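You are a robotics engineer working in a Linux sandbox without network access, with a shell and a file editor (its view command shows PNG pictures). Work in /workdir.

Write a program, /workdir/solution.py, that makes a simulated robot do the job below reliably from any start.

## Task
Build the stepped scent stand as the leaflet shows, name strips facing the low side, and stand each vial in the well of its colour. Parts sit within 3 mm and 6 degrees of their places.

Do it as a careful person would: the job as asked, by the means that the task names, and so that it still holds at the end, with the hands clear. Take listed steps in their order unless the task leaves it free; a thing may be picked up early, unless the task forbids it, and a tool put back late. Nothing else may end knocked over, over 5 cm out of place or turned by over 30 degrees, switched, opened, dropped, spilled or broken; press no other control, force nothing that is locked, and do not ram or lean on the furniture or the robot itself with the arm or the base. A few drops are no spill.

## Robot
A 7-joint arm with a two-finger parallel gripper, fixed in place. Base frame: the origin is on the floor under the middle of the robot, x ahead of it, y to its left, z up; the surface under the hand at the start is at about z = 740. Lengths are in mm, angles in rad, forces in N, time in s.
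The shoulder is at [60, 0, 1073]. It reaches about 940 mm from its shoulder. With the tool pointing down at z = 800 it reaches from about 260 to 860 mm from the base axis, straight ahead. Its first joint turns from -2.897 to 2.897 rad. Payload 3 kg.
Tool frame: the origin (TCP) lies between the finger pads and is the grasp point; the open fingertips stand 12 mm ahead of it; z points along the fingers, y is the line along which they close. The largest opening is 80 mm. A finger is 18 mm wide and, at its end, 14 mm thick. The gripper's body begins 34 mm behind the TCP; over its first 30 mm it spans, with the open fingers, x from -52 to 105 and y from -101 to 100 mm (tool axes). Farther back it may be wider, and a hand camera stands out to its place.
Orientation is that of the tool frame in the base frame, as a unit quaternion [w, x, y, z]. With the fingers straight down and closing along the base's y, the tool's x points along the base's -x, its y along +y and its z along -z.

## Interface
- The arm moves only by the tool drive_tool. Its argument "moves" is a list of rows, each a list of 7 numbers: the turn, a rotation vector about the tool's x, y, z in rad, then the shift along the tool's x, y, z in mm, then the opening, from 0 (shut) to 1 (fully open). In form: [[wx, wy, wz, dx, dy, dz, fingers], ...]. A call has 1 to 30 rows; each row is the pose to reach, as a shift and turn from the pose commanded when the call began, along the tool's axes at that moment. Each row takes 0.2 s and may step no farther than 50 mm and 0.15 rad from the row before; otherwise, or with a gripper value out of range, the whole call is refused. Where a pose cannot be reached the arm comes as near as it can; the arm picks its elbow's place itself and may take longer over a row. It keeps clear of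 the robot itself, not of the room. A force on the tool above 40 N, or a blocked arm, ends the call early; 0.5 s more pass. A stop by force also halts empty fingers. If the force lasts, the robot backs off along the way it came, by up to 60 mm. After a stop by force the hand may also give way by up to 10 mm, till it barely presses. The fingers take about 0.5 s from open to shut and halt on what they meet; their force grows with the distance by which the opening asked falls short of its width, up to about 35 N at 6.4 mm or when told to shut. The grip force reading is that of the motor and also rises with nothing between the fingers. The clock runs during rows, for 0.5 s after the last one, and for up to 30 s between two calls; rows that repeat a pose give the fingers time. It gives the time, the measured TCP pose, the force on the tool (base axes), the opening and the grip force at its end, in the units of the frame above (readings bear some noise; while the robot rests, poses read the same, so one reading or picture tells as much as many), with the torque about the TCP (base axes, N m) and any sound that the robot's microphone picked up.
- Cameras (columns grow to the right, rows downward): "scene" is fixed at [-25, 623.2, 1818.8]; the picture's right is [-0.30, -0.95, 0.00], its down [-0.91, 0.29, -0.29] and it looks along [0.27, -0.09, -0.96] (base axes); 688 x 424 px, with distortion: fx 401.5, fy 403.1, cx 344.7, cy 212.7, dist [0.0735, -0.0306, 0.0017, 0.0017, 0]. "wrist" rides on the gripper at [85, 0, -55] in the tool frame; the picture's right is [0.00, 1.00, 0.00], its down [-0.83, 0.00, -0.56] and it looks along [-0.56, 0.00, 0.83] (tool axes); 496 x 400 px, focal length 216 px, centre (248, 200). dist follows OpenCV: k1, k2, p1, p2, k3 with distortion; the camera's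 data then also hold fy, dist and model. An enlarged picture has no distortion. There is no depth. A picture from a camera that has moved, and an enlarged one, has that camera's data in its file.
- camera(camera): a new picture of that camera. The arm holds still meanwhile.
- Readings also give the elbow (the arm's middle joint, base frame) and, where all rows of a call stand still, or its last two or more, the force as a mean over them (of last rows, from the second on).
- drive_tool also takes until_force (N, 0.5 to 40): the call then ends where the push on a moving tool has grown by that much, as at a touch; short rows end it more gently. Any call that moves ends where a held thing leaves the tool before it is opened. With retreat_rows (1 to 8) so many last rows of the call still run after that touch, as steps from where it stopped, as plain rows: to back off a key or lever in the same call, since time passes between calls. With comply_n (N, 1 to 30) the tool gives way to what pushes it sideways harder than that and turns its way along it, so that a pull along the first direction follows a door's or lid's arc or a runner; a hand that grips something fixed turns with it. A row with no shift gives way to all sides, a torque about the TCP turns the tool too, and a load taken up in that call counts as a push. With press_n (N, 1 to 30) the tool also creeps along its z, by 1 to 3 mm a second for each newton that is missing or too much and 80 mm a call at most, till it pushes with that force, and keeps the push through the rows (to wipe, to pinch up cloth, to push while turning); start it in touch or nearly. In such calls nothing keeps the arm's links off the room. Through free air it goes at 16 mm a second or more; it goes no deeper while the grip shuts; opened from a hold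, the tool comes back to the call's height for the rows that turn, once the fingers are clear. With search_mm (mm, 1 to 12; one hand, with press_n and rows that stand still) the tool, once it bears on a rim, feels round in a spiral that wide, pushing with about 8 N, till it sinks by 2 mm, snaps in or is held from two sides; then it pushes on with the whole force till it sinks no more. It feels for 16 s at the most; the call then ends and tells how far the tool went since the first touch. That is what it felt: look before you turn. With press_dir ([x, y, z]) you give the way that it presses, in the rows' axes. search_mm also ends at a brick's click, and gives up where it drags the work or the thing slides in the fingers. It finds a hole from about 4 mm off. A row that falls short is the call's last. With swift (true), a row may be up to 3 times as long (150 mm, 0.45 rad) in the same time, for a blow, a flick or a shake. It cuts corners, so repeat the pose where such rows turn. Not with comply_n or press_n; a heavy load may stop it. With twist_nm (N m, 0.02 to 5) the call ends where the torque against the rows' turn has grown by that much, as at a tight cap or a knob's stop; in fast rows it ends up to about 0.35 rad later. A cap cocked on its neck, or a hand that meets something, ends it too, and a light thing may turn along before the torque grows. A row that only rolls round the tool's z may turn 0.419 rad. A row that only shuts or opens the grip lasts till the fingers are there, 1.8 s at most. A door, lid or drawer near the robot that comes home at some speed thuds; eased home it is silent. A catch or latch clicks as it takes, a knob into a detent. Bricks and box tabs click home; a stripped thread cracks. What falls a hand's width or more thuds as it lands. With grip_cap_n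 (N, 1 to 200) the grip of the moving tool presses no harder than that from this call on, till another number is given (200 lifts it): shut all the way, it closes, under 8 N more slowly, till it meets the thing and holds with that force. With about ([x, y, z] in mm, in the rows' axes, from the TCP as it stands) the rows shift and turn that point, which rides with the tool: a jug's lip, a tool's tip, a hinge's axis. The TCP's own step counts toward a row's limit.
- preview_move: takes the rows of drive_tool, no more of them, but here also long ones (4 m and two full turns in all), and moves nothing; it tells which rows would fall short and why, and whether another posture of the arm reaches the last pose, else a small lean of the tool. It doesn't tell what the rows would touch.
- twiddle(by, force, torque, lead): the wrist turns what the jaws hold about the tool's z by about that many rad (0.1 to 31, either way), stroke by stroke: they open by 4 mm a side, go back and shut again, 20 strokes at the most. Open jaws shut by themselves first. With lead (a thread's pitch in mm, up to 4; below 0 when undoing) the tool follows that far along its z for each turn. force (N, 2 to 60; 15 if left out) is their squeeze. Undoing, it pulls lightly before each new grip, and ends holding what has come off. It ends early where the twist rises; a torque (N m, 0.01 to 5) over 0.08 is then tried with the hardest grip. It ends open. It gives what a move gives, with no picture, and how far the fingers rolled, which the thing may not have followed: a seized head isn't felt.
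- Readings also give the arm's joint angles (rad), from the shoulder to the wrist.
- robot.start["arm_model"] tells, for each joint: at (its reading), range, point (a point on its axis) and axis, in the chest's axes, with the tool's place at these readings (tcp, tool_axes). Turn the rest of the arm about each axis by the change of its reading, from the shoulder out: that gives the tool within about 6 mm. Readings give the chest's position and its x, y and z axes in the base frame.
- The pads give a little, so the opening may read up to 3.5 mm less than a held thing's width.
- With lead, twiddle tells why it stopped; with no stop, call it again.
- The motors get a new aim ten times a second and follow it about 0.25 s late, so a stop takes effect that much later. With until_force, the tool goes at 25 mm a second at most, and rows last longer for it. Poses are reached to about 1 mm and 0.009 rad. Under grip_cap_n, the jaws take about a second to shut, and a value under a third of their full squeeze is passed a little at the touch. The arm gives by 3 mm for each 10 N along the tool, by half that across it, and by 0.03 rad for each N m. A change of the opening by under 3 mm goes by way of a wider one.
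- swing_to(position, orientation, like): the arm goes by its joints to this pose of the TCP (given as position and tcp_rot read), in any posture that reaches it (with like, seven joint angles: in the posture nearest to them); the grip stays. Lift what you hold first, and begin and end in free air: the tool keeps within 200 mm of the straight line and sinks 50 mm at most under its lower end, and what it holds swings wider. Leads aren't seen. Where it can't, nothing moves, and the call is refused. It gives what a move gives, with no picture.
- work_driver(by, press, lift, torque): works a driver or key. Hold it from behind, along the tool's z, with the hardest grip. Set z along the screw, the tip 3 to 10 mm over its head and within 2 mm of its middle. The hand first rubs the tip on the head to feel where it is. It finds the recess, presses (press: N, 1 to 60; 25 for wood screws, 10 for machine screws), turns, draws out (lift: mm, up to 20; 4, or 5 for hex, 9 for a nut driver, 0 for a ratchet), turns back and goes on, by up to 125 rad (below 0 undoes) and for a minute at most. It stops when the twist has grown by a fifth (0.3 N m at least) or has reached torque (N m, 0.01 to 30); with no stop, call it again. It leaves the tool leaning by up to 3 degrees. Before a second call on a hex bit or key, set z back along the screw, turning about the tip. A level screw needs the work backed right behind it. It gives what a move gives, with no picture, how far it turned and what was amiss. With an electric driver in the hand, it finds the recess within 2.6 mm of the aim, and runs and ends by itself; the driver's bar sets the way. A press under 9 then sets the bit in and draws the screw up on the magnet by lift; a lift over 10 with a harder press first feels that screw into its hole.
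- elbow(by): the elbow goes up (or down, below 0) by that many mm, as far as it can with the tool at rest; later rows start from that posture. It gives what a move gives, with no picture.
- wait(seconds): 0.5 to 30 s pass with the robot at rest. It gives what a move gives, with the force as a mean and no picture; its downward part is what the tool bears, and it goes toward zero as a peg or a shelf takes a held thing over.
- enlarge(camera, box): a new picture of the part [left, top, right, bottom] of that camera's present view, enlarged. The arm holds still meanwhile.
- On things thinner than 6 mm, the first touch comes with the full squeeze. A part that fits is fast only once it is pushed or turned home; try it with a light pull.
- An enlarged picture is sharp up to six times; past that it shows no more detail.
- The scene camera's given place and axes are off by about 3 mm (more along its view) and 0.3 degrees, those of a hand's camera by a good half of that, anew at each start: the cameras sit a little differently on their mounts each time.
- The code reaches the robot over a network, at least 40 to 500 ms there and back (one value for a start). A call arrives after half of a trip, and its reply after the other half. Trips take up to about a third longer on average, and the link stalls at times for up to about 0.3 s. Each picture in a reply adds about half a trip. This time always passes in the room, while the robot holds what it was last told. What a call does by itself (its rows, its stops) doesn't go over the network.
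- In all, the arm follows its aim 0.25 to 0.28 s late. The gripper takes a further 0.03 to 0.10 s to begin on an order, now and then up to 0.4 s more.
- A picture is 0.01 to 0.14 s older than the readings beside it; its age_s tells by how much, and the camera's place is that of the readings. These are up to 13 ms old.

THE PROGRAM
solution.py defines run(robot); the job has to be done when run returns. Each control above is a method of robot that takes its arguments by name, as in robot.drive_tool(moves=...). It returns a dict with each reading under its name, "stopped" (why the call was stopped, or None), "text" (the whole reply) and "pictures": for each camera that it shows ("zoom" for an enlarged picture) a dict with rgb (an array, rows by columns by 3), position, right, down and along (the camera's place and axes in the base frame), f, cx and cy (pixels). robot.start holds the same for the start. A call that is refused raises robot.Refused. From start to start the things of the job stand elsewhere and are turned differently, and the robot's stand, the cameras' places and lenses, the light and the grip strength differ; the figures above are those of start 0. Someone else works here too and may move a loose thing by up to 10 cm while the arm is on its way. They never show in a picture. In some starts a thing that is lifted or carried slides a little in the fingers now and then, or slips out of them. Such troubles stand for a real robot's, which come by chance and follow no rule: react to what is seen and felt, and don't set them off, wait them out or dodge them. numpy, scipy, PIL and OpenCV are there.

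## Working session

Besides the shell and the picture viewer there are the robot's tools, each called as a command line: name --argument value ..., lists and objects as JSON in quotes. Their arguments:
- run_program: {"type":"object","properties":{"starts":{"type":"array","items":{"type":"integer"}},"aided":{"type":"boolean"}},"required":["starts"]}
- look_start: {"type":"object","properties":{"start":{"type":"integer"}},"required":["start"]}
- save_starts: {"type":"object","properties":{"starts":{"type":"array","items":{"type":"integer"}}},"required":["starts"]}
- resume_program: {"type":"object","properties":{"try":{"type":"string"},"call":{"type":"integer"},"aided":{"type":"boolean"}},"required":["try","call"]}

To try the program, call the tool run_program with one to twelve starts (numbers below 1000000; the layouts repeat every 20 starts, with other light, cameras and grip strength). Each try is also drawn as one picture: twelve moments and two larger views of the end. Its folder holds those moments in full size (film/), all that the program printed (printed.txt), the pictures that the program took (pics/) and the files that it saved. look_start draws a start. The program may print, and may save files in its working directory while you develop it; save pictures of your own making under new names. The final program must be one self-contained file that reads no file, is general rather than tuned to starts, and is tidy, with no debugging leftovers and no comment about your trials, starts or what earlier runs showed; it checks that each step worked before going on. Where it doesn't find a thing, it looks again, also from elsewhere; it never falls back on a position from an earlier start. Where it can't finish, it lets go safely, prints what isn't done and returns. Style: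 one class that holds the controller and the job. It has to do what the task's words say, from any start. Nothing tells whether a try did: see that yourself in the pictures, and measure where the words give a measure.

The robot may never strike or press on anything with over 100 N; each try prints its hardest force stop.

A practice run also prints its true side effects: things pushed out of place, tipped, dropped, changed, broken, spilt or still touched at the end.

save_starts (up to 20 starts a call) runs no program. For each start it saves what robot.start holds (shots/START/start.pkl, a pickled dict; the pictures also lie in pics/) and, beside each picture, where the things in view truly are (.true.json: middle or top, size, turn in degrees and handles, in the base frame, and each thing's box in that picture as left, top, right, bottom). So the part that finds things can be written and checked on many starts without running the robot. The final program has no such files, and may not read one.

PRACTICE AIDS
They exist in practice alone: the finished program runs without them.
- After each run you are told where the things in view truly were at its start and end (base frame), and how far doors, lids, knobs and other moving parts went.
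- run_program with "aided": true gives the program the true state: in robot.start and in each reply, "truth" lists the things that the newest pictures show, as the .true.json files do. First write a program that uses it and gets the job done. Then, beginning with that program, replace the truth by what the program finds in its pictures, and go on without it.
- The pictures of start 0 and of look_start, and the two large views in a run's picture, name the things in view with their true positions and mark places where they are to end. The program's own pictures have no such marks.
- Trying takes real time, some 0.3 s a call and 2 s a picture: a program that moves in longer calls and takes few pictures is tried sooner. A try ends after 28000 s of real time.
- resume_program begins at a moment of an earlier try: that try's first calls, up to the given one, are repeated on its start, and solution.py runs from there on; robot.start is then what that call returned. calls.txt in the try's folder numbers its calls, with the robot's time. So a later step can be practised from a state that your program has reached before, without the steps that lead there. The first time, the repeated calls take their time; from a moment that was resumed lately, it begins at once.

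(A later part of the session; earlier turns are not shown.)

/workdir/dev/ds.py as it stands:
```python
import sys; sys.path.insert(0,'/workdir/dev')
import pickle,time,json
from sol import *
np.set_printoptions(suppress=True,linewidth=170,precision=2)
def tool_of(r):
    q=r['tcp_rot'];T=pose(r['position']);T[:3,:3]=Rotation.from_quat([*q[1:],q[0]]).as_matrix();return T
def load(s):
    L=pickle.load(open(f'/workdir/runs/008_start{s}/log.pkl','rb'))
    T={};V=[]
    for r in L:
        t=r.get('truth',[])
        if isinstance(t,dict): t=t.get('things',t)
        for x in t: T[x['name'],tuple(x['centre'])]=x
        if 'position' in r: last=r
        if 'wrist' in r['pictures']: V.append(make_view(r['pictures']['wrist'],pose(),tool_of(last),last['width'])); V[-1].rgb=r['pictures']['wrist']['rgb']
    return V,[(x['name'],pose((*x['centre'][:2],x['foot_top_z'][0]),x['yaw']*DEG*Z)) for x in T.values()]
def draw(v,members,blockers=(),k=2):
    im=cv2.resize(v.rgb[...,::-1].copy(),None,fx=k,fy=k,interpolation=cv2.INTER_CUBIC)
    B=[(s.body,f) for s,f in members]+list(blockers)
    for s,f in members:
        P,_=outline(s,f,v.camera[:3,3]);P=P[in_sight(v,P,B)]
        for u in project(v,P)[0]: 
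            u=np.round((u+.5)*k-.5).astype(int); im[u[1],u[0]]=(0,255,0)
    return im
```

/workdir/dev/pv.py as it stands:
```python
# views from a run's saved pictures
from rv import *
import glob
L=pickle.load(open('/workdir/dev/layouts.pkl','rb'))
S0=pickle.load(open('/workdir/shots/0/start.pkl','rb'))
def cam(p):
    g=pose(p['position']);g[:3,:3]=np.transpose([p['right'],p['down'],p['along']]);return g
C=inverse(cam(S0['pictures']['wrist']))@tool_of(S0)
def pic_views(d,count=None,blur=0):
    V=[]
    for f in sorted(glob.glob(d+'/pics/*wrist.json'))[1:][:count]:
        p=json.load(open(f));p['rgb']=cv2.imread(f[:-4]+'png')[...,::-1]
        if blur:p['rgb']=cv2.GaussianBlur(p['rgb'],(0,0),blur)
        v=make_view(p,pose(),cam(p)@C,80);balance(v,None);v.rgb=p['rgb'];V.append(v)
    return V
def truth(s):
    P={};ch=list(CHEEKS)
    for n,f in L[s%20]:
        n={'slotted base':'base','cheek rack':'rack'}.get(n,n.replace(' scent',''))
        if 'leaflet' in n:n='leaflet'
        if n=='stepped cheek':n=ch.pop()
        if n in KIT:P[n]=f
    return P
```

```bash
cd /workdir && cat src/c_parts.py; cat dev/tail.py; cat dev/cheeks_only.py
```

```text
# ---------------------------------------------------------------- the kit
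# A shape has a body; edges and drums (radius, height) that show in a picture; a skin of
# points that bear its colour; and rests, the ways it can lie. A part that is handled also has
# grasps; twins, the turns that leave it as it is; and perches, the ways it can stand on end.

SLOT_X, SLOT_FLOOR = 92.0, 10.0
RACK_X, RACK_FLOOR = 32.0, 4.0
STEPS = ((-50.0, 26.0), (0.0, 60.0), (50.0, 94.0))  # middle and height, from the low side on
WELLS, WELL_DEPTH, RING_RADII = (52.0, 0.0, -52.0), 11.0, (18.3, 20.55)
ROWS = {"base note shelf": ("black", "red", "brown"),  # from the low step up, in WELLS' order
        "heart note shelf": ("blue", "purple", "pink"),
        "top note shelf": ("green", "orange", "yellow")}

PAINTS = {  # hue and its leeway in degrees, range of saturation, range of brightness
    "black": (0, 180, 0, 0.27, 0, 0.8), "red": (0, 12, 0.28, 1, 0.4, 3),
    "brown": (20, 12, 0.18, 0.6, 0.2, 1.15), "blue": (220, 25, 0.15, 1, 0.4, 3),
    "purple": (272, 27, 0.15, 1, 0.4, 3), "pink": (338, 22, 0.12, 0.5, 0.45, 3),
    "green": (125, 50, 0.15, 1, 0.35, 3), "orange": (25, 11, 0.47, 1, 0.7, 3),
    "yellow": (55, 14, 0.25, 1, 0.45, 3), "beech": (33, 9, 0.15, 0.65, 0.3, 3),
    "paper": (0, 180, 0, 0.16, 0.95, 3), "table": (0, 180, 0, 0.14, 0.65, 1.4),
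    "deep black": (0, 180, 0, 0.5, 0, 0.52)}


def grasps_at(point, closing, approach, width, leans, cost):
    """Grasps with the pads' middle at a point, leaning about the line along which they close."""
    grasps = []
    for side, lean in product((-1, 1), leans):
        square = pose(point)
        square[:3, :3] = np.c_[np.cross(side * closing, approach), side * closing, approach]
        grasps.append(Record(pose=square @ pose(turn=lean * DEG * Y) @ pose(-3 * Z), width=width,
                             cost=cost))
    return grasps


def side_grasps(point, closing, width, leans, cost):
    """Grasps for a part that has fallen over: from the point's side of x = 0, and mirrored."""
    return [grasp for side, lean in product((-1, 1), leans)
            for grasp in grasps_at(np.multiply(point, (side, 1, 1)), closing,
                                   apply(pose(turn=side * lean * DEG * Y), -Z), width, [0], cost)]


def clear_of_hand(grasps, solid):
    """The grasps at which the hand's body clears the part; a narrow gap adds to the cost."""
    gaps = [gap(HAND, grasp.pose, solid, pose(), 8) for grasp in grasps]
    return [Record(pose=grasp.pose, width=grasp.width, cost=grasp.cost + (8 - space) / 2)
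            for grasp, space in zip(grasps, gaps) if space >= 2]


def slotted_board(half_x, half_y, top, slot_x, floor):
    ys, zs = (-half_y, half_y), (0, top)
    return body(corners((-half_x, half_x), ys, (0, floor)),
                corners((5 - slot_x, slot_x - 5), ys, zs),
                *[corners((s * (slot_x + 5), s * half_x), ys, zs) for s in (-1, 1)],
                *[corners((-half_x, half_x), (s * 75.5, s * half_y), zs) for s in (-1, 1)],
                pitch=10)


def base_shape():
    edges = [rectangle(0, 114.7, 89.7, 21.55, trim=9, pitch=4)]
    edges += [rectangle(x, 5.8, 76.6, 22, pitch=6) for x in (-SLOT_X, SLOT_X)]
    return Record(body=slotted_board(115, 90, 22, SLOT_X, SLOT_FLOOR), edges=np.vstack(edges),
                  drums=[], skin=corners((-106, -70, -25, 25, 70, 106), (-80, -30, 30, 80), [22]),
                  rests=[pose()])


def rack_shape():
    return Record(body=slotted_board(55, 85, 18, RACK_X, RACK_FLOOR),
                  edges=rectangle(0, 55, 85, 18, trim=6), drums=[],
                  skin=corners((-47, -12, 12, 47), (-78, -40, 0, 40, 78), [18]), rests=[pose()])


def cheek_shape():
    faces = (-4.5, 4.5)
    profile, lumps, skin, edges = [(75, 0), (-75, 0)], [], [], []
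    for y, z in STEPS:
        profile += [(y - 25, z), (y - 9, z), (y - 9, z + 16), (y + 9, z + 16), (y + 9, z),
                    (y + 25, z)]
        lumps += [corners(faces, (y - 25, 75), (0, z)),
                  corners(faces, (y - 9, y + 9), (z - 2, z + 13))
                  + corners(faces, (y - 7, y + 7), [z + 16])]
        skin += [(0, y - 17, z), (0, y, z + 16), (0, y + 17, z)]
        skin += corners(faces, (y - 15, y + 15), (z - 6, z / 2 + 6))
    edges += [loop([(x, y, z) for y, z in profile], trim=3) for x in faces]
    crossings = [(75, 0), (-75, 0)]
    for y, z in STEPS:
        crossings += [(y - 25, z), (y - 7, z + 16), (y + 7, z + 16), (y + 9, z + 13), (y + 25, z)]
    edges += [line((-4.5, y, z), (4.5, y, z), pitch=1.6) for y, z in crossings]
    grasps = [grasp for y, z, cost in ((36, 79, 0), (36, 84, 0.5), (50, 88, 1.5), (0, 62, 1),
                                       (0, 52, 1), (-14, 50, 2), (-50, 34, 8))
              for grasp in grasps_at((0, y, z), X, -Z, 9, range(-50, 51, 10), cost)]
    for grasp in grasps:
        grasp.cost += 3 * (grasp.pose[1, 0] > 0)  # from there the camera does not see the steps
    grasps += grasps_at((0, 50, 87), Y, -Z, 50, range(-40, 41, 5), 6)
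    grasps += grasps_at((0, 50, 105), Y, -Z, 18, range(-40, 41, 5), 12)
    grasps += side_grasps((8.5, 50, 86), Y, 50, (45, 50, 55, 60), 8)
    for y, z, closing, width in ((50, 86, Y, 50), (-21, 30, Z, 60), (-50, 21, Z, 42)):
        grasps += side_grasps((6.2, y, z), closing, width, (70, 90, 110), 8)
    for y, z, approach in ((-20, 9, Z), (20, 12, Z), (55, 12, Z), (63, 25, -Y), (63, 60, -Y)):
        grasps += grasps_at((0, y, z), X, approach, 9, range(-60, 61, 10), 8)
    solid = body(*lumps)
    return Record(body=solid, edges=np.vstack(edges), drums=[], skin=skin, twins=[pose()],
                  grasps=clear_of_hand(grasps, solid), perches=[pose(90 * Z, -100 * DEG * X)],
                  rests=[pose()] + [pose(4.5 * Z, s * 90 * DEG * Y) for s in (-1, 1)])


def shelf_shape():
    edges = [rectangle(0, 109.9, 21.9, z, trim=4, pitch=4) for z in (0.7, 15.6)]
    edges += [rectangle(x, 5.1, 9.6, z) for x in (-SLOT_X, SLOT_X) for z in (0, 16)]
    edges += [line((x, y, 0), (x, y, 16)) for x in (-109.5, 109.5) for y in (-21.5, 21.5)]
    edges += [ring(radius, 16, x) for x in WELLS for radius in RING_RADII]
    skin = corners((-103, -80, -26, 26, 80, 103), (-16, 16), (0, 16))
    skin += corners(range(-90, 91, 30), [22], [8])
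    grasps = [grasp for x in range(-100, 101, 10) for lean in range(-50, 51, 10)
              for grasp in grasps_at((x, 0, 12 + min(abs(lean) / 20, 1.5)), Y, -Z, 44, [lean],
                                     (x / 35) ** 2 + abs(x) / 40)]
    for x in (-60, 0, 60):  # for a shelf that lies on its face or side
        grasps += grasps_at((x, 0, 3), Y, Z, 44, range(-50, 51, 10), 5)
        for side in (-1, 1):
            grasps += grasps_at((x, 13 * side, 8), Z, -side * Y, 16, range(-50, 51, 10), 5)
    presses = [press for x, y in product((0, -35, 35), (-14, 14))
               for press in grasps_at((x, y, 29), X, -Z, 14, range(-40, 41, 5), abs(x) / 10)]
    solid = body(corners((-110, 110), (-22, 22), (0, 16)))
    return Record(body=solid, edges=np.vstack(edges), drums=[], skin=skin, twins=[pose()],
                  grasps=clear_of_hand(grasps, solid), presses=clear_of_hand(presses, solid),
                  perches=[pose(110 * Z, s * 90 * DEG * Y) for s in (-1, 1)],
                  rests=[pose(), pose(16 * Z, np.pi * X)]
                  + [pose(22 * Z, s * 90 * DEG * X) for s in (-1, 1)])


def lying_vial_grasps():
    """By the cap, the glass or both ends; or askew, which only swings it round for the next try."""
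    grasps = grasps_at((2, 0, 54), Y, -X, 21, (0, -15, 15, -30, 30, -35, 35, -40, 40, -45, 45), 2)
    grasps += grasps_at((2, 0, 32), Z, -X, 64, [0], 8)
    for z in (32, 12):
        grasps += grasps_at((2, 0, z), Y, -X, 22, range(-45, 46, 15), 6)
    for z, (skew, span), side in product((52, 32, 12), ((30, 36), (50, 54)), (-1, 1)):
        turn = pose(turn=side * skew * DEG * X)
        grasps += grasps_at((2, 0, z), apply(turn, Y), -X, span, (0, -30, 30), 40)
    return grasps


def vial_shape():
    glass, cap = 11.3, 10.6
    solid = body(circle(glass, 0, sides=12) + circle(glass, 42, sides=12),
                 circle(cap, 41, sides=12) + circle(cap, 64, sides=12), pitch=8)
    edges = [ring(10, 64.35), ring(cap, 45.2), ring(glass, 38), ring(glass, 11.8),
             ring(10.6, 0.5, sides=48)]
    drums = [(cap, z) for z in range(48, 63, 2)] + [(glass, z) for z in range(5, 38, 2)]
    skin = circle(5, 64, sides=8) + circle(cap, 51, sides=12) + circle(cap, 58, sides=12)
    grasps = [grasp for z, cost in ((54, 0), (58, 1.5)) for lean in range(-50, 51, 5)
              for grasp in grasps_at((0, 0, z), Y, -Z, 21, [lean], cost)[:1]]
    grasps += [Record(pose=grasp.pose @ pose(-4 * Z), width=21, cost=5)  # by the tips, for reach
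               for grasp in grasps if grasp.cost == 0 and grasp.pose[2, 2] > -0.8]
    grasps += lying_vial_grasps()
    return Record(body=solid, edges=np.vstack(edges), drums=drums, skin=skin,
                  twins=[pose(turn=spin * DEG * Z) for spin in range(0, 360, 15)],
                  grasps=clear_of_hand(grasps, solid), perches=[],
                  rests=[pose(), pose(glass * Z, 90 * DEG * Y)])


def leaflet_shape():
    def printed(*spots):
        return [(x, up * np.sin(35 * DEG) - 96, up * np.cos(35 * DEG) + 8) for x, up in spots]
    sheet = printed((-210, 0), (210, 0), (210, 315), (-210, 315))
    plan = printed((58, 10.5), (145, 10.5), (145, 75), (58, 75))
    return Record(body=body(sheet + corners((-210, 210), (-96, 96), [0]), pitch=12),
                  edges=np.vstack([loop(sheet, pitch=12), loop(plan, trim=4)]), drums=[],
                  skin=printed(*product((-190, -165, -30, 30, 175), (20, 45, 70))), rests=[pose()])


BASE, RACK, CHEEK = base_shape(), rack_shape(), cheek_shape()
SHELF, VIAL, LEAFLET = shelf_shape(), vial_shape(), leaflet_shape()
WELL_RING = Record(body=body(corners((-22, 22), (-22, 22), (0, WELL_DEPTH))), drums=[],
                   edges=np.vstack([ring(radius, WELL_DEPTH) for radius in RING_RADII]))
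CHEEKS = ("first cheek", "second cheek")
KIT = {"leaflet": (LEAFLET, "paper"), "base": (BASE, "brown"), "rack": (RACK, "beech"),
       **{shelf: (SHELF, row[-1]) for shelf, row in ROWS.items()},
       **{cheek: (CHEEK, "beech") for cheek in CHEEKS},
       **{f"{paint} vial": (VIAL, paint) for row in ROWS.values() for paint in row}}
SHAPE, PAINT = ({name: entry[i] for name, entry in KIT.items()} for i in (0, 1))


def seating(cheeks, slots):
    """What carries each part and where it sits on that, in the leaflet's order."""
    seats = {cheek: ("base", pose((x, 0, SLOT_FLOOR))) for cheek, x in zip(cheeks, slots)}
    for shelf, (y, z) in zip(ROWS, STEPS):
        seats[shelf] = "base", pose((0, y, SLOT_FLOOR + z))
    for shelf in reversed(ROWS):
        for paint, x in zip(ROWS[shelf], WELLS):
            seats[f"{paint} vial"] = shelf, pose((x, 0, 16 - WELL_DEPTH))
    return seats


import pickle as _pk, time as _tm, traceback as _tb, sys as _sys
np.set_printoptions(suppress=True, linewidth=200, precision=1)
_LOG = []; _F = open('dbg.txt', 'w'); _N = [0]
def D(*a): print(_N[0], *a, file=_F, flush=True)
class _Proxy:
    def __init__(s, r): s._r = r; s.start = r.start; s.Refused = r.Refused; _LOG.append(('start', {}, dict(r.start)))
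    def __getattr__(s, k):
        def f(**kw):
            _N[0] += 1
            _LOG.append((k, kw, {})); r = getattr(s._r, k)(**kw); _LOG[-1] = (k, kw, r)
            if 'position' in r:
                D('   .', k[:5], len(kw.get('moves', ())), {a: b for a, b in kw.items() if a != 'moves'} or '', r['position'], 'F', r['wrist_force'], 'w', r['width'], 'q', np.round(r['joint angles'], 2).tolist(), 't', r['time'], r['stopped'] or '', r.get('sound', '') or '')
            return r
        return f
def _d(m, c=None):
    c = np.zeros(3) if c is None else c
    return '%s %s' % (np.round(apply(m, c) - c, 1), np.round(turn_of(m) / DEG, 1))
_fih = fit_in_hand
def fit_in_hand(shape, frame, view, blockers, down):
    m = _fih(shape, frame, view, blockers, down); r = fit([(shape, m @ frame)], [view], blockers, -np.inf, FIRM)
    D('  fit <hand>' if norm(m[:3, 3]) < 2.5 and norm(turn_of(m)) < .04 else 'SLID', '%.2f %d' % (r.score, r.amount), _d(m))
    return m
_STATES = []
class _B(StandBuilder):
    def examine(s, name, guess, views, *a):
        r = super().examine(name, guess, views, *a)
        if r.amount > 10 and (r.score > .2 or len(views) < 2): D('  ex', _sys._getframe(1).f_code.co_name, name, r.pose[:3, 3], '%.2f %d' % (r.score, r.amount), 'paint %.2f/0' % s.painted([name], r.pose, views)[0], _d(r.motion, guess[:3, 3]))
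        return r
    def picture(s):
        v = super().picture()
        _STATES.append((_N[0], dict(s.places), s.held and (s.held.name, s.held.pose), s.mount, s.tool, s.width, s.floor, set(s.lost), set(s.done)))
        return v
    def reach_for(s, plan):
        D('TAKE', plan.name, 'DRAG' * plan.drags, 'cost %.1f' % plan.cost, plan.grasp.pose[:3, 3], 'tilt %.0f %.0f' % (tilt_of(plan.take.tool) / DEG, tilt_of(plan.put.tool) / DEG), 'open', plan.take.opening)
        return super().reach_for(plan)
    def put(s, *a):
        D('PUT', s.held.name, a[0][:3, 3] if a and a[0] is not None else 'seat'); return super().put(*a)
    def settle(s, t, *a):
        n = _N[0]; super().settle(t, *a); D('  settled', _N[0] - n, _d(s.tool @ inverse(t), t[:3, 3]))
    def lower(s, h, *a, **k):
        t = s.tool; r = super().lower(h, *a, **k); D('  lowered', r, 'over %.1f' % (s.tool[2, 3] - h), _d(s.tool @ inverse(t), t[:3, 3])); return r
    def find_kit(s, *a):
        super().find_kit(*a); D('SURVEY', 'lost', s.lost, 'mount', _d(s.mount), 'floor %.2f' % s.floor)
_print = print
def print(*a, **k):
    _print(*a, **k)
    if 'file' not in k: D('PRINT', *a)
def run(robot):
    t = _tm.time()
    try: _B(_Proxy(robot)).run()
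    except Exception: print(_tb.format_exc()[-700:])
    D('END real %.0f cpu %.0f' % (_tm.time() - t, _tm.process_time()))
    _pk.dump((_LOG, _STATES), open('log.pkl', 'wb'))
_B.to_do = lambda s: [n for n in list(s.seats)[:2] if n not in s.done]
_B.inspect = lambda s: None
```

View /workdir/runs/050_start389/film.png

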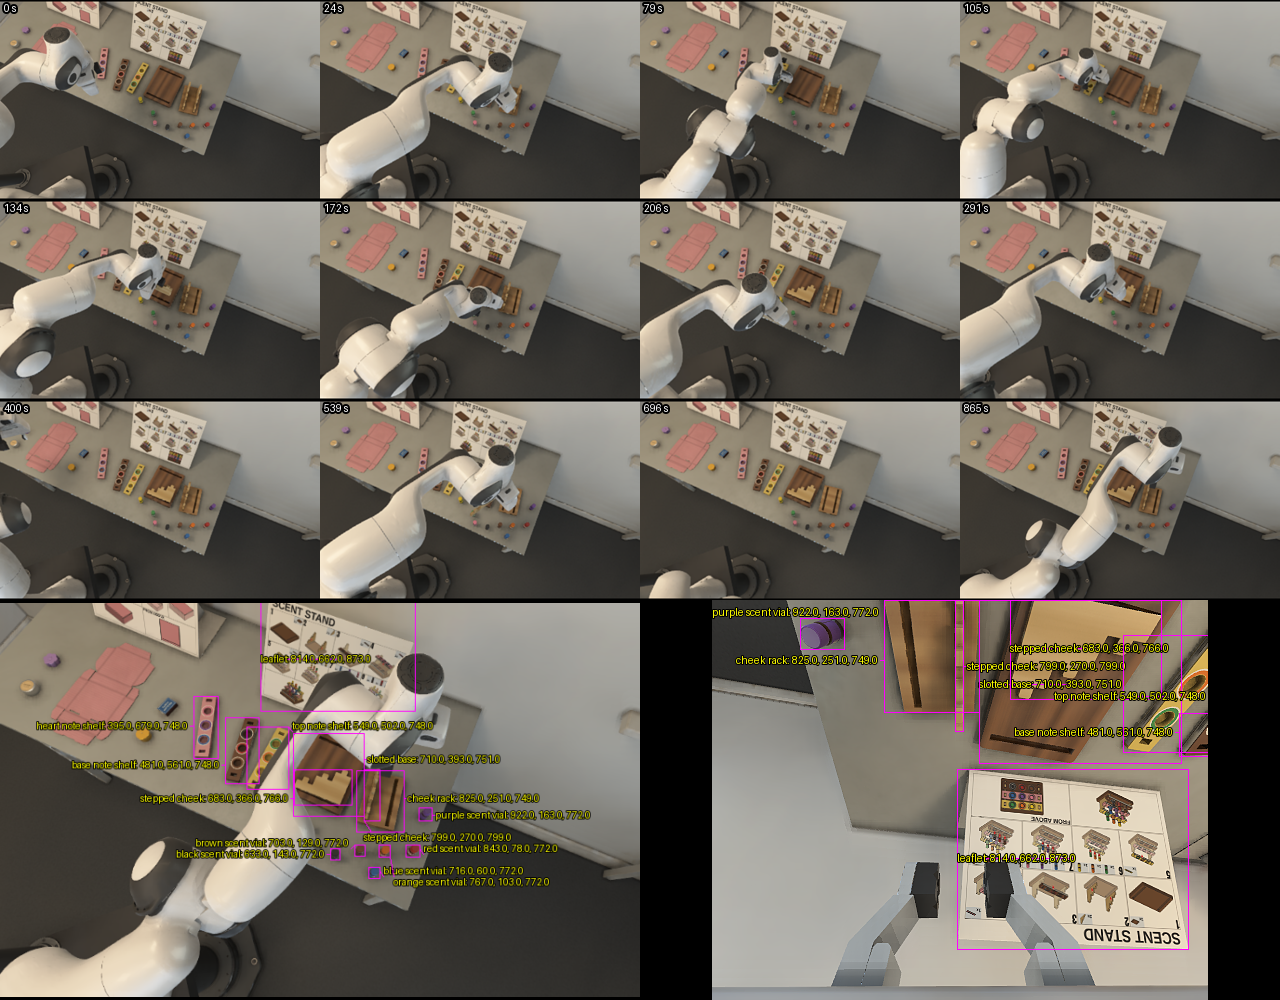

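```bash
cd /workdir && cut -c1-110 runs/050_start389/calls.txt | awk 'NR%6==0' | head -70; ls dev | head -100
```

```text
6 8.9 s camera
12 18.2 s drive_tool
18 26.4 s drive_tool
24 67.2 s drive_tool
30 74.8 s camera
36 84.4 s drive_tool
42 98.5 s camera
48 110.1 s drive_tool
54 119.7 s drive_tool
60 125.8 s drive_tool
66 140.3 s camera
72 146.4 s drive_tool
78 155.7 s elbow
84 165.8 s drive_tool
90 171.7 s drive_tool
96 180.9 s camera
102 203.0 s drive_tool
108 212.5 s drive_tool
114 218.9 s camera
120 230.0 s drive_tool
126 272.0 s drive_tool
132 278.3 s camera
138 300.5 s drive_tool
144 308.7 s drive_tool
150 316.9 s drive_tool
156 356.4 s drive_tool
162 374.2 s drive_tool
168 384.8 s drive_tool
174 394.2 s drive_tool
180 400.4 s camera
186 411.7 s drive_tool
192 419.9 s camera
198 461.2 s drive_tool
204 466.6 s camera
210 481.9 s camera
216 495.0 s drive_tool
222 513.2 s camera
228 522.6 s camera
234 532.2 s drive_tool
240 542.2 s drive_tool
246 580.0 s drive_tool
252 596.6 s drive_tool
258 614.2 s drive_tool
264 626.8 s camera
270 636.9 s drive_tool
276 643.6 s camera
282 654.2 s drive_tool
288 665.8 s drive_tool
294 704.9 s camera
300 716.0 s drive_tool
306 726.7 s drive_tool
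312 744.0 s drive_tool
318 763.4 s drive_tool
324 774.4 s camera
330 785.3 s drive_tool
336 791.7 s camera
342 801.8 s camera
348 843.2 s drive_tool
354 851.8 s drive_tool
360 865.0 s drive_tool
a1.py
a2.py
a3.py
a4.py
a5.py
ba.py
build.py
chaos.py
check.py
cheeks.pkl
cheeks_only.py
col.pkl
col2.pkl
ds.py
ed.py
ev.sh
ins.py
keep
layouts.pkl
layouts.py
mont.py
pc.py
pd2.py
plan_draw.py
pm.py
pn.py
pp.py
puts.sh
pv.py
r040.txt
r041.txt
r047.txt
raw.pkl
rp.py
rv.py
rv2.py
seg.sh
sol.py
stats.py
survey.py
survey2.py
t1.py
t10.py
t11.py
t12.py
t13.py
t14.py
t15.py
t16.py
t17.py
t18.py
t19.py
t2.py
t20.py
t21.py
t22.py
t23.py
t24.py
t25.py
t26.py
t27.py
t28.py
t29.py
t3.py
t30.py
t31.py
t32.py
t33.py
t34.py
t35.py
t36.py
t37.py
t38.py
t39.py
t4.py
t40.py
t41.py
t42.py
t43.py
t44.py
t45.py
t46.py
t47.py
t47r.py
t48.py
t49.py
t49r.py
t5.py
t50.py
t51.py
t52.py
t53.py
t54.py
t55.py
t6.py
t7.py
t8.py
t9.py
tail.py
vm.py
```

```bash
cd /workdir && cat dev/build.py && python3 dev/build.py dev/tail.py dev/cheeks_only.py && tail -3 solution.py
```

```text
import glob,sys
s=''.join(open(f).read() for f in sorted(glob.glob('/workdir/src/*.py')))
open('/workdir/dev/sol.py','w').write(s)
if len(sys.argv)>1:
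    if sys.argv[1]!='final':
        for f in sys.argv[1:]: s+='\n\n'+open(f).read()
    open('/workdir/solution.py','w').write(s)

_B.to_do = lambda s: [n for n in list(s.seats)[:2] if n not in s.done]
_B.inspect = lambda s: None
```

run_program --starts '[389]'

```text
start 389: the program ran to its end; ended at 241 s after 129 calls; force stops 0; side effects: none; picture: runs/051_start389/film.png
truly, at the start (base frame, mm): slotted base middle [710.0, 393.0, 751.0], turned 44.0 degrees; stepped cheek middle [799.0, 270.0, 799.0], turned -35.0 degrees; stepped cheek middle [852.0, 233.0, 799.0], turned -35.0 degrees; base note shelf middle [481.0, 561.0, 748.0], turned 57.0 degrees; brown scent vial middle [703.0, 129.0, 772.0], turned -171.0 degrees; red scent vial middle [843.0, 78.0, 772.0], turned -59.0 degrees; black scent vial middle [633.0, 143.0, 772.0], turned 120.0 degrees; heart note shelf middle [395.0, 679.0, 748.0], turned -112.0 degrees; pink scent vial middle [575.0, 188.0, 772.0], turned 10.0 degrees; purple scent vial middle [922.0, 163.0, 772.0], turned 116.0 degrees; blue scent vial middle [716.0, 60.0, 772.0], turned 37.0 degrees; top note shelf middle [573.0, 504.0, 748.0], turned -136.0 degrees; yellow scent vial middle [542.0, 347.0, 772.0], turned 164.0 degrees; orange scent vial middle [767.0, 103.0, 772.0], turned -4.0 degrees; green scent vial middle [584.0, 245.0, 772.0], turned 23.0 degrees
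truly, at the end (base frame, mm): slotted base middle [710.0, 393.0, 751.0], turned 44.0 degrees; stepped cheek middle [644.0, 329.0, 805.0], turned -136.0 degrees; stepped cheek middle [777.0, 457.0, 805.0], turned -136.0 degrees; base note shelf middle [481.0, 561.0, 748.0], turned 57.0 degrees; brown scent vial middle [703.0, 129.0, 772.0], turned -171.0 degrees; red scent vial middle [843.0, 78.0, 772.0], turned -59.0 degrees; black scent vial middle [633.0, 143.0, 772.0], turned 120.0 degrees; heart note shelf middle [395.0, 679.0, 748.0], turned -112.0 degrees; pink scent vial middle [575.0, 188.0, 772.0], turned 10.0 degrees; purple scent vial middle [922.0, 163.0, 772.0], turned 116.0 degrees; blue scent vial middle [716.0, 60.0, 772.0], turned 37.0 degrees; top note shelf middle [549.0, 501.0, 748.0], turned 46.0 degrees; yellow scent vial middle [542.0, 347.0, 772.0], turned 164.0 degrees; orange scent vial middle [767.0, 103.0, 772.0], turned -4.0 degrees; green scent vial middle [584.0, 245.0, 772.0], turned 23.0 degrees; cheek rack middle [826.0, 251.0, 749.0], turned -35.0 degrees
The stand is built and filled.
```

```bash
cd /workdir && cp dev/keep/final7.py solution.py; ls runs/050_start389/pics | grep png | tr '\n' ' '; cat dev/mont.py; cat dev/t30.py; cat dev/t20.py; grep -v '   \. ' runs/051_start389/dbg.txt | grep -v ' ex ' | head -40
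```

```text
000_scene.png 000_wrist.png 002_wrist.png 005_wrist.png 007_wrist.png 010_wrist.png 012_wrist.png 016_wrist.png 018_wrist.png 021_wrist.png 023_wrist.png 026_wrist.png 028_wrist.png 032_wrist.png 037_wrist.png 042_wrist.png 050_wrist.png 053_wrist.png 058_wrist.png 061_wrist.png 064_wrist.png 069_wrist.png 074_wrist.png 080_wrist.png 082_wrist.png 091_wrist.png 095_wrist.png 101_wrist.png 104_wrist.png 108_wrist.png 114_wrist.png 117_wrist.png 119_wrist.png 123_wrist.png 125_wrist.png 128_wrist.png 130_wrist.png 132_wrist.png 138_wrist.png 141_wrist.png 143_wrist.png 145_wrist.png 148_wrist.png 150_wrist.png 154_wrist.png 156_wrist.png 158_wrist.png 162_wrist.png 164_wrist.png 166_wrist.png 168_wrist.png 170_wrist.png 173_wrist.png 175_wrist.png 177_wrist.png 179_wrist.png 181_wrist.png 183_wrist.png 186_wrist.png 188_wrist.png 190_wrist.png 194_wrist.png 199_wrist.png 201_wrist.png 203_wrist.png 205_wrist.png 211_wrist.png 214_wrist.png 216_wrist.png 218_wrist.png 220_wrist.png 223_wrist.png 227_wrist.png 232_wrist.png 236_wrist.png 240_wrist.png 243_wrist.png 246_wrist.png 248_wrist.png 250_wrist.png 254_wrist.png 256_wrist.png 258_wrist.png 260_wrist.png 262_wrist.png 264_wrist.png 269_wrist.png 271_wrist.png 274_wrist.png 276_wrist.png 278_wrist.png 279_wrist.png 281_wrist.png 283_wrist.png 285_wrist.png 287_wrist.png 289_wrist.png 291_wrist.png 293_wrist.png 297_wrist.png 299_wrist.png 301_wrist.png 303_wrist.png 308_wrist.png 313_wrist.png 319_wrist.png 321_wrist.png 323_wrist.png 325_wrist.png 327_wrist.png 328_wrist.png 330_wrist.png 333_wrist.png 335_wrist.png 341_wrist.png 342_wrist.png 343_wrist.png 346_wrist.png 348_wrist.png 350_wrist.png 353_wrist.png 355_wrist.png 357_wrist.png 360_wrist.png 362_wrist.png 364_wrist.png 366_wrist.png 368_wrist.png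 372_wrist.png 377_wrist.png 379_wrist.png 381_wrist.png 383_wrist.png 385_wrist.png 386_wrist.png 388_wrist.png 391_wrist.png 393_wrist.png 398_wrist.png 401_wrist.png import sys,numpy as np
from PIL import Image
out=sys.argv[1];nc=int(sys.argv[2]);fs=sys.argv[3:]
ims=[Image.open(f).convert('RGB') for f in fs]
w=max(i.width for i in ims);h=max(i.height for i in ims)
M=Image.new('RGB',(w*nc,h*((len(ims)+nc-1)//nc)))
for k,i in enumerate(ims):M.paste(i,(k%nc*w,k//nc*h))
M.save(out)
# first survey with extra mount error and blur: t30.py SCALE RUN...
from pv import *
k=float(sys.argv[1])
for d in sys.argv[2:]:
    s=int(d.split('start')[1]);R=np.random.default_rng(s+int(10*k));blur=k*R.uniform(0,.9);V=pic_views(d,11,blur);T=truth(s)
    e=pose(k*R.normal(0,(2,2,3)),k*R.normal(0,.2*DEG,3))
    for v in V:v.given=v.camera=v.given@e
    B=StandBuilder(Record(start=S0,Refused=KeyError));Q=[V];B.survey=lambda:Q.pop(0);t=time.time()
    try:B.find_kit()
    except IndexError:pass
    E={n:min(norm((p-T[m])[:2]@(50*(n in ROWS or n in CHEEKS),0,0,1)) for m in (CHEEKS if n in CHEEKS else [n])) for n,p in B.places.items()}
    lf=E.pop('leaflet',0);w=max(E,key=E.get,default=None);S={n:B.examine(n,p,V,CLOSE).score for n,p in B.places.items()};lo=min(S,key=S.get,default=None)
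    print(s,'m%.0f b%.1f'%(norm(B.mount[:3,3]),blur),B.lost or '',w and '%s %.1f'%(w[:6],E[w]),'lf %.0f'%lf,lo and '%s %.2f'%(lo[:6],S[lo]),'z%.1f'%(B.floor-740),'%.0fs'%(time.time()-t),flush=True)
# replay find_lost on logged views: t20.py RUN:first_picture_after
from rv import *
for a in sys.argv[1:]:
    d,n=a.split(':');LOG,ST=run_log('runs/'+d);ns=[m for m in sorted(ST) if m>int(n)];S=ST[ns[0]]
    B=StandBuilder(Record(start=LOG[0][2],Refused=KeyError));B.places,B.lost,B.done,B.floor=dict(S.places),set(S.lost),set(S.done),S.floor
    B.seats=max([seating(CHEEKS[::i],(-k*SLOT_X,k*SLOT_X)) for i in (1,-1) for k in (1,-1)],key=lambda s:sum(norm((B.places['base']@s[c][1]-B.places[c])[:3,3])<9 for c in CHEEKS if c in B.done))
    def vw(m):
        v=view_at(LOG,ST[m]);h=ST[m].held
        if h:cover(v.clear,v,apply(ST[m].tool@inverse(h[1]),SHAPE[h[0]].body.points))
        return v
    B.views_round=lambda p:[vw(m) for m in ns[:3]];B.survey=lambda:[vw(m) for m in ns[3:14]];t=time.time();B.find_lost()
    print(a,*[(k[:10],B.places[k][:3,3].round().astype(int).tolist(),round(B.places[k][2,2],1).item()) for k in B.places if norm((B.places[k]-S.places[k])[:3,3])>4],B.lost or '',S.done-B.done or '','%.0fs'%(time.time()-t),flush=True)
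23 SURVEY lost set() mount [-0.6 -0.1  1.5] [-0.1  0.1  0.1] floor 739.75
23 TAKE top note shelf  cost 0.6 [ 0.  0. 15.] tilt 0 0 open 68
29   settled 3 [ 0.6 -0.1  0.2] [-0.1 -0.1 -0.1]
32   settled 2 [ 0.7 -0.1  0.5] [0.1 0.1 0.2]
33   lowered None over -0.6 [ -0.3  -0.6 -25.1] [0. 0. 0.]
36 PUT top note shelf [549.  501.  739.7]
40   fit <hand> 0.78 246 [ 0.4  0.1 -0.6] [-0.  -0.2 -0. ]
42   fit <hand> 0.80 254 [-0.4 -0.4  0.6] [-0.  0. -0.]
44   settled 2 [-0.3 -0.3  0.2] [ 0.2 -0.1  0.1]
45   lowered None over 4.7 [  1.2   0.7 -19.5] [ 0.  -0.1 -0.2]
46   fit <hand> 0.79 245 [ 0.5  0.5 -0.5] [ 0.   0.2 -0. ]
49 TAKE second cheek  cost 6.0 [  0.  -14.5  53. ] tilt 10 10 open 33
54   settled 3 [-0.6  0.3  0.5] [ 0.2 -0.1 -0.2]
57   settled 2 [ 0.2 -0.3  0.6] [ 0.1 -0.2 -0.2]
58   lowered None over 0.1 [  0.3   0.8 -24.5] [0. 0. 0.]
61 PUT second cheek [644.3 328.6 749.7]
64   fit <hand> 0.73 104 [-0.4  0.1 -0.1] [-0.  -0.1  0.1]
66   fit <hand> 0.82 104 [0.3 0.  0.2] [ 0.  -0.1 -0. ]
70   settled 4 [-0.3  0.5  0.2] [-0.4 -0.1  0. ]
71   lowered None over 4.9 [  0.3  -0.1 -14.8] [ 0.  -0.  -0.1]
72   fit <hand> 0.82 90 [-0.4 -0.1 -0.4] [ 0.   0.2 -0.1]
75 TAKE second cheek  cost 15.1 [ 1.  50.  89.8] tilt 20 20 open 74
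82   settled 2 [ 0.6  0.  -0.1] [-0.1 -0.  -0.4]
85   settled 2 [-0.4 -0.2  0.2] [-0.1  0.1  0. ]
86   lowered None over 0.2 [  0.8  -0.4 -24. ] [0. 0. 0.]
89 PUT second cheek seat
91   fit <hand> 0.68 262 [-0.1 -0.1 -0.2] [ 0.1 -0.5  0.1]
93   fit <hand> 0.70 260 [-0.1  0.2  0. ] [-0.   0.1  0.1]
96   settled 3 [ 0.3  0.2 -0.3] [0.1 0.1 0.2]
97   lowered None over 5.2 [  0.5  -0.2 -14. ] [ 0.1 -0.2 -0.1]
98   fit <hand> 0.64 205 [ 0.2  0.1 -0. ] [ 0.   0.1 -0.2]
101 TAKE first cheek  cost 3.0 [ 0.  35.5 82. ] tilt 10 10 open 33
106   settled 2 [ 0.  -0.4 -0.3] [ 0.1  0.1 -0.3]
109   settled 2 [ 0.2  0.1 -0.6] [0.1 0.1 0.2]
110   lowered None over -0.0 [ -0.2   0.5 -23.4] [0. 0. 0.]
113 PUT first cheek seat
115   fit <hand> 0.74 125 [-0.2  0.1  0.3] [ 0.  0. -0.]
117   fit <hand> 0.78 125 [ 0.1  0.1 -0. ] [-0.   0.1  0. ]
122   settled 5 [0.5 0.2 0.2] [0.1 0.  0.1]
123   lowered None over 14.7 [-0.3  0.4 -5. ] [0. 0. 0.]
```

```bash
cd /workdir && P=runs/050_start389/pics && python3 dev/mont.py /tmp/m.png 4 $P/082_wrist.png $P/091_wrist.png $P/095_wrist.png $P/101_wrist.png $P/104_wrist.png $P/108_wrist.png $P/114_wrist.png $P/117_wrist.png $P/119_wrist.png $P/227_wrist.png $P/232_wrist.png $P/236_wrist.png; cat dev/pv.py; cat dev/rv.py; sed -n 72,100p runs/050_start389/calls.txt | tr '\n' ';'
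```

```text
# views from a run's saved pictures
from rv import *
import glob
L=pickle.load(open('/workdir/dev/layouts.pkl','rb'))
S0=pickle.load(open('/workdir/shots/0/start.pkl','rb'))
def cam(p):
    g=pose(p['position']);g[:3,:3]=np.transpose([p['right'],p['down'],p['along']]);return g
C=inverse(cam(S0['pictures']['wrist']))@tool_of(S0)
def pic_views(d,count=None,blur=0):
    V=[]
    for f in sorted(glob.glob(d+'/pics/*wrist.json'))[1:][:count]:
        p=json.load(open(f));p['rgb']=cv2.imread(f[:-4]+'png')[...,::-1]
        if blur:p['rgb']=cv2.GaussianBlur(p['rgb'],(0,0),blur)
        v=make_view(p,pose(),cam(p)@C,80);balance(v,None);v.rgb=p['rgb'];V.append(v)
    return V
def truth(s):
    P={};ch=list(CHEEKS)
    for n,f in L[s%20]:
        n={'slotted base':'base','cheek rack':'rack'}.get(n,n.replace(' scent',''))
        if 'leaflet' in n:n='leaflet'
        if n=='stepped cheek':n=ch.pop()
        if n in KIT:P[n]=f
    return P
# overlay of the believed state on logged pictures: rv.py run out zoom n1 n2 ...
from ds import *
def run_log(d):
    LOG,ST=pickle.load(open(d+'/log.pkl','rb'))
    return LOG,{s[0]:Record(n=s[0],places=s[1],held=s[2],mount=s[3],tool=s[4],width=s[5],floor=s[6],lost=s[7],done=s[8]) for s in ST}
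def view_at(LOG,S):
    p=LOG[S.n][2]['pictures'];p=p.get('wrist') or p['zoom'];v=make_view(p,S.mount,S.tool,S.width);balance(v,1);v.rgb=p['rgb'];return v
def overlay(LOG,ST,n,k=2):
    n=max(m for m in ST if m<=n);S=ST[n];v=view_at(LOG,S)
    nx=[m for m in ST if m>n];P=ST[min(nx)].places if nx else S.places
    M=[(SHAPE[a],f) for a,f in S.places.items() if a not in S.lost]
    if S.held:M.append((SHAPE[S.held[0]],S.tool@inverse(S.held[1])))
    im=draw(v,M,k=k);cv2.putText(im,str(n),(5,25),0,.8,(255,255,255),2);return im
if __name__=='__main__':
    LOG,ST=run_log(sys.argv[1]);k=int(sys.argv[2]);I=[overlay(LOG,ST,int(n),k) for n in sys.argv[3:]]
    c=2 if k>1 else 3
    while len(I)%c and len(I)>c:I.append(I[0]*0)
    cv2.imwrite('/workdir/view/a.png',np.vstack([np.hstack(I[i:i+c]) for i in range(0,len(I),c)]))
72 146.4 s drive_tool;73 149.2 s drive_tool;74 149.3 s camera;75 151.1 s drive_tool;76 153.6 s drive_tool;77 153.7 s camera;78 155.7 s elbow;79 156.9 s elbow;80 162.0 s drive_tool;81 163.7 s drive_tool;82 163.8 s camera;83 164.9 s drive_tool;84 165.8 s drive_tool;85 165.9 s camera;86 167.0 s drive_tool;87 167.8 s drive_tool;88 170.1 s drive_tool;89 170.2 s camera;90 171.7 s drive_tool;91 174.9 s drive_tool;92 175.9 s drive_tool;93 178.4 s drive_tool;94 178.6 s camera;95 180.7 s drive_tool;96 180.9 s camera;97 183.3 s drive_tool;98 183.5 s camera;99 195.4 s drive_tool;100 199.9 s drive_tool;
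```

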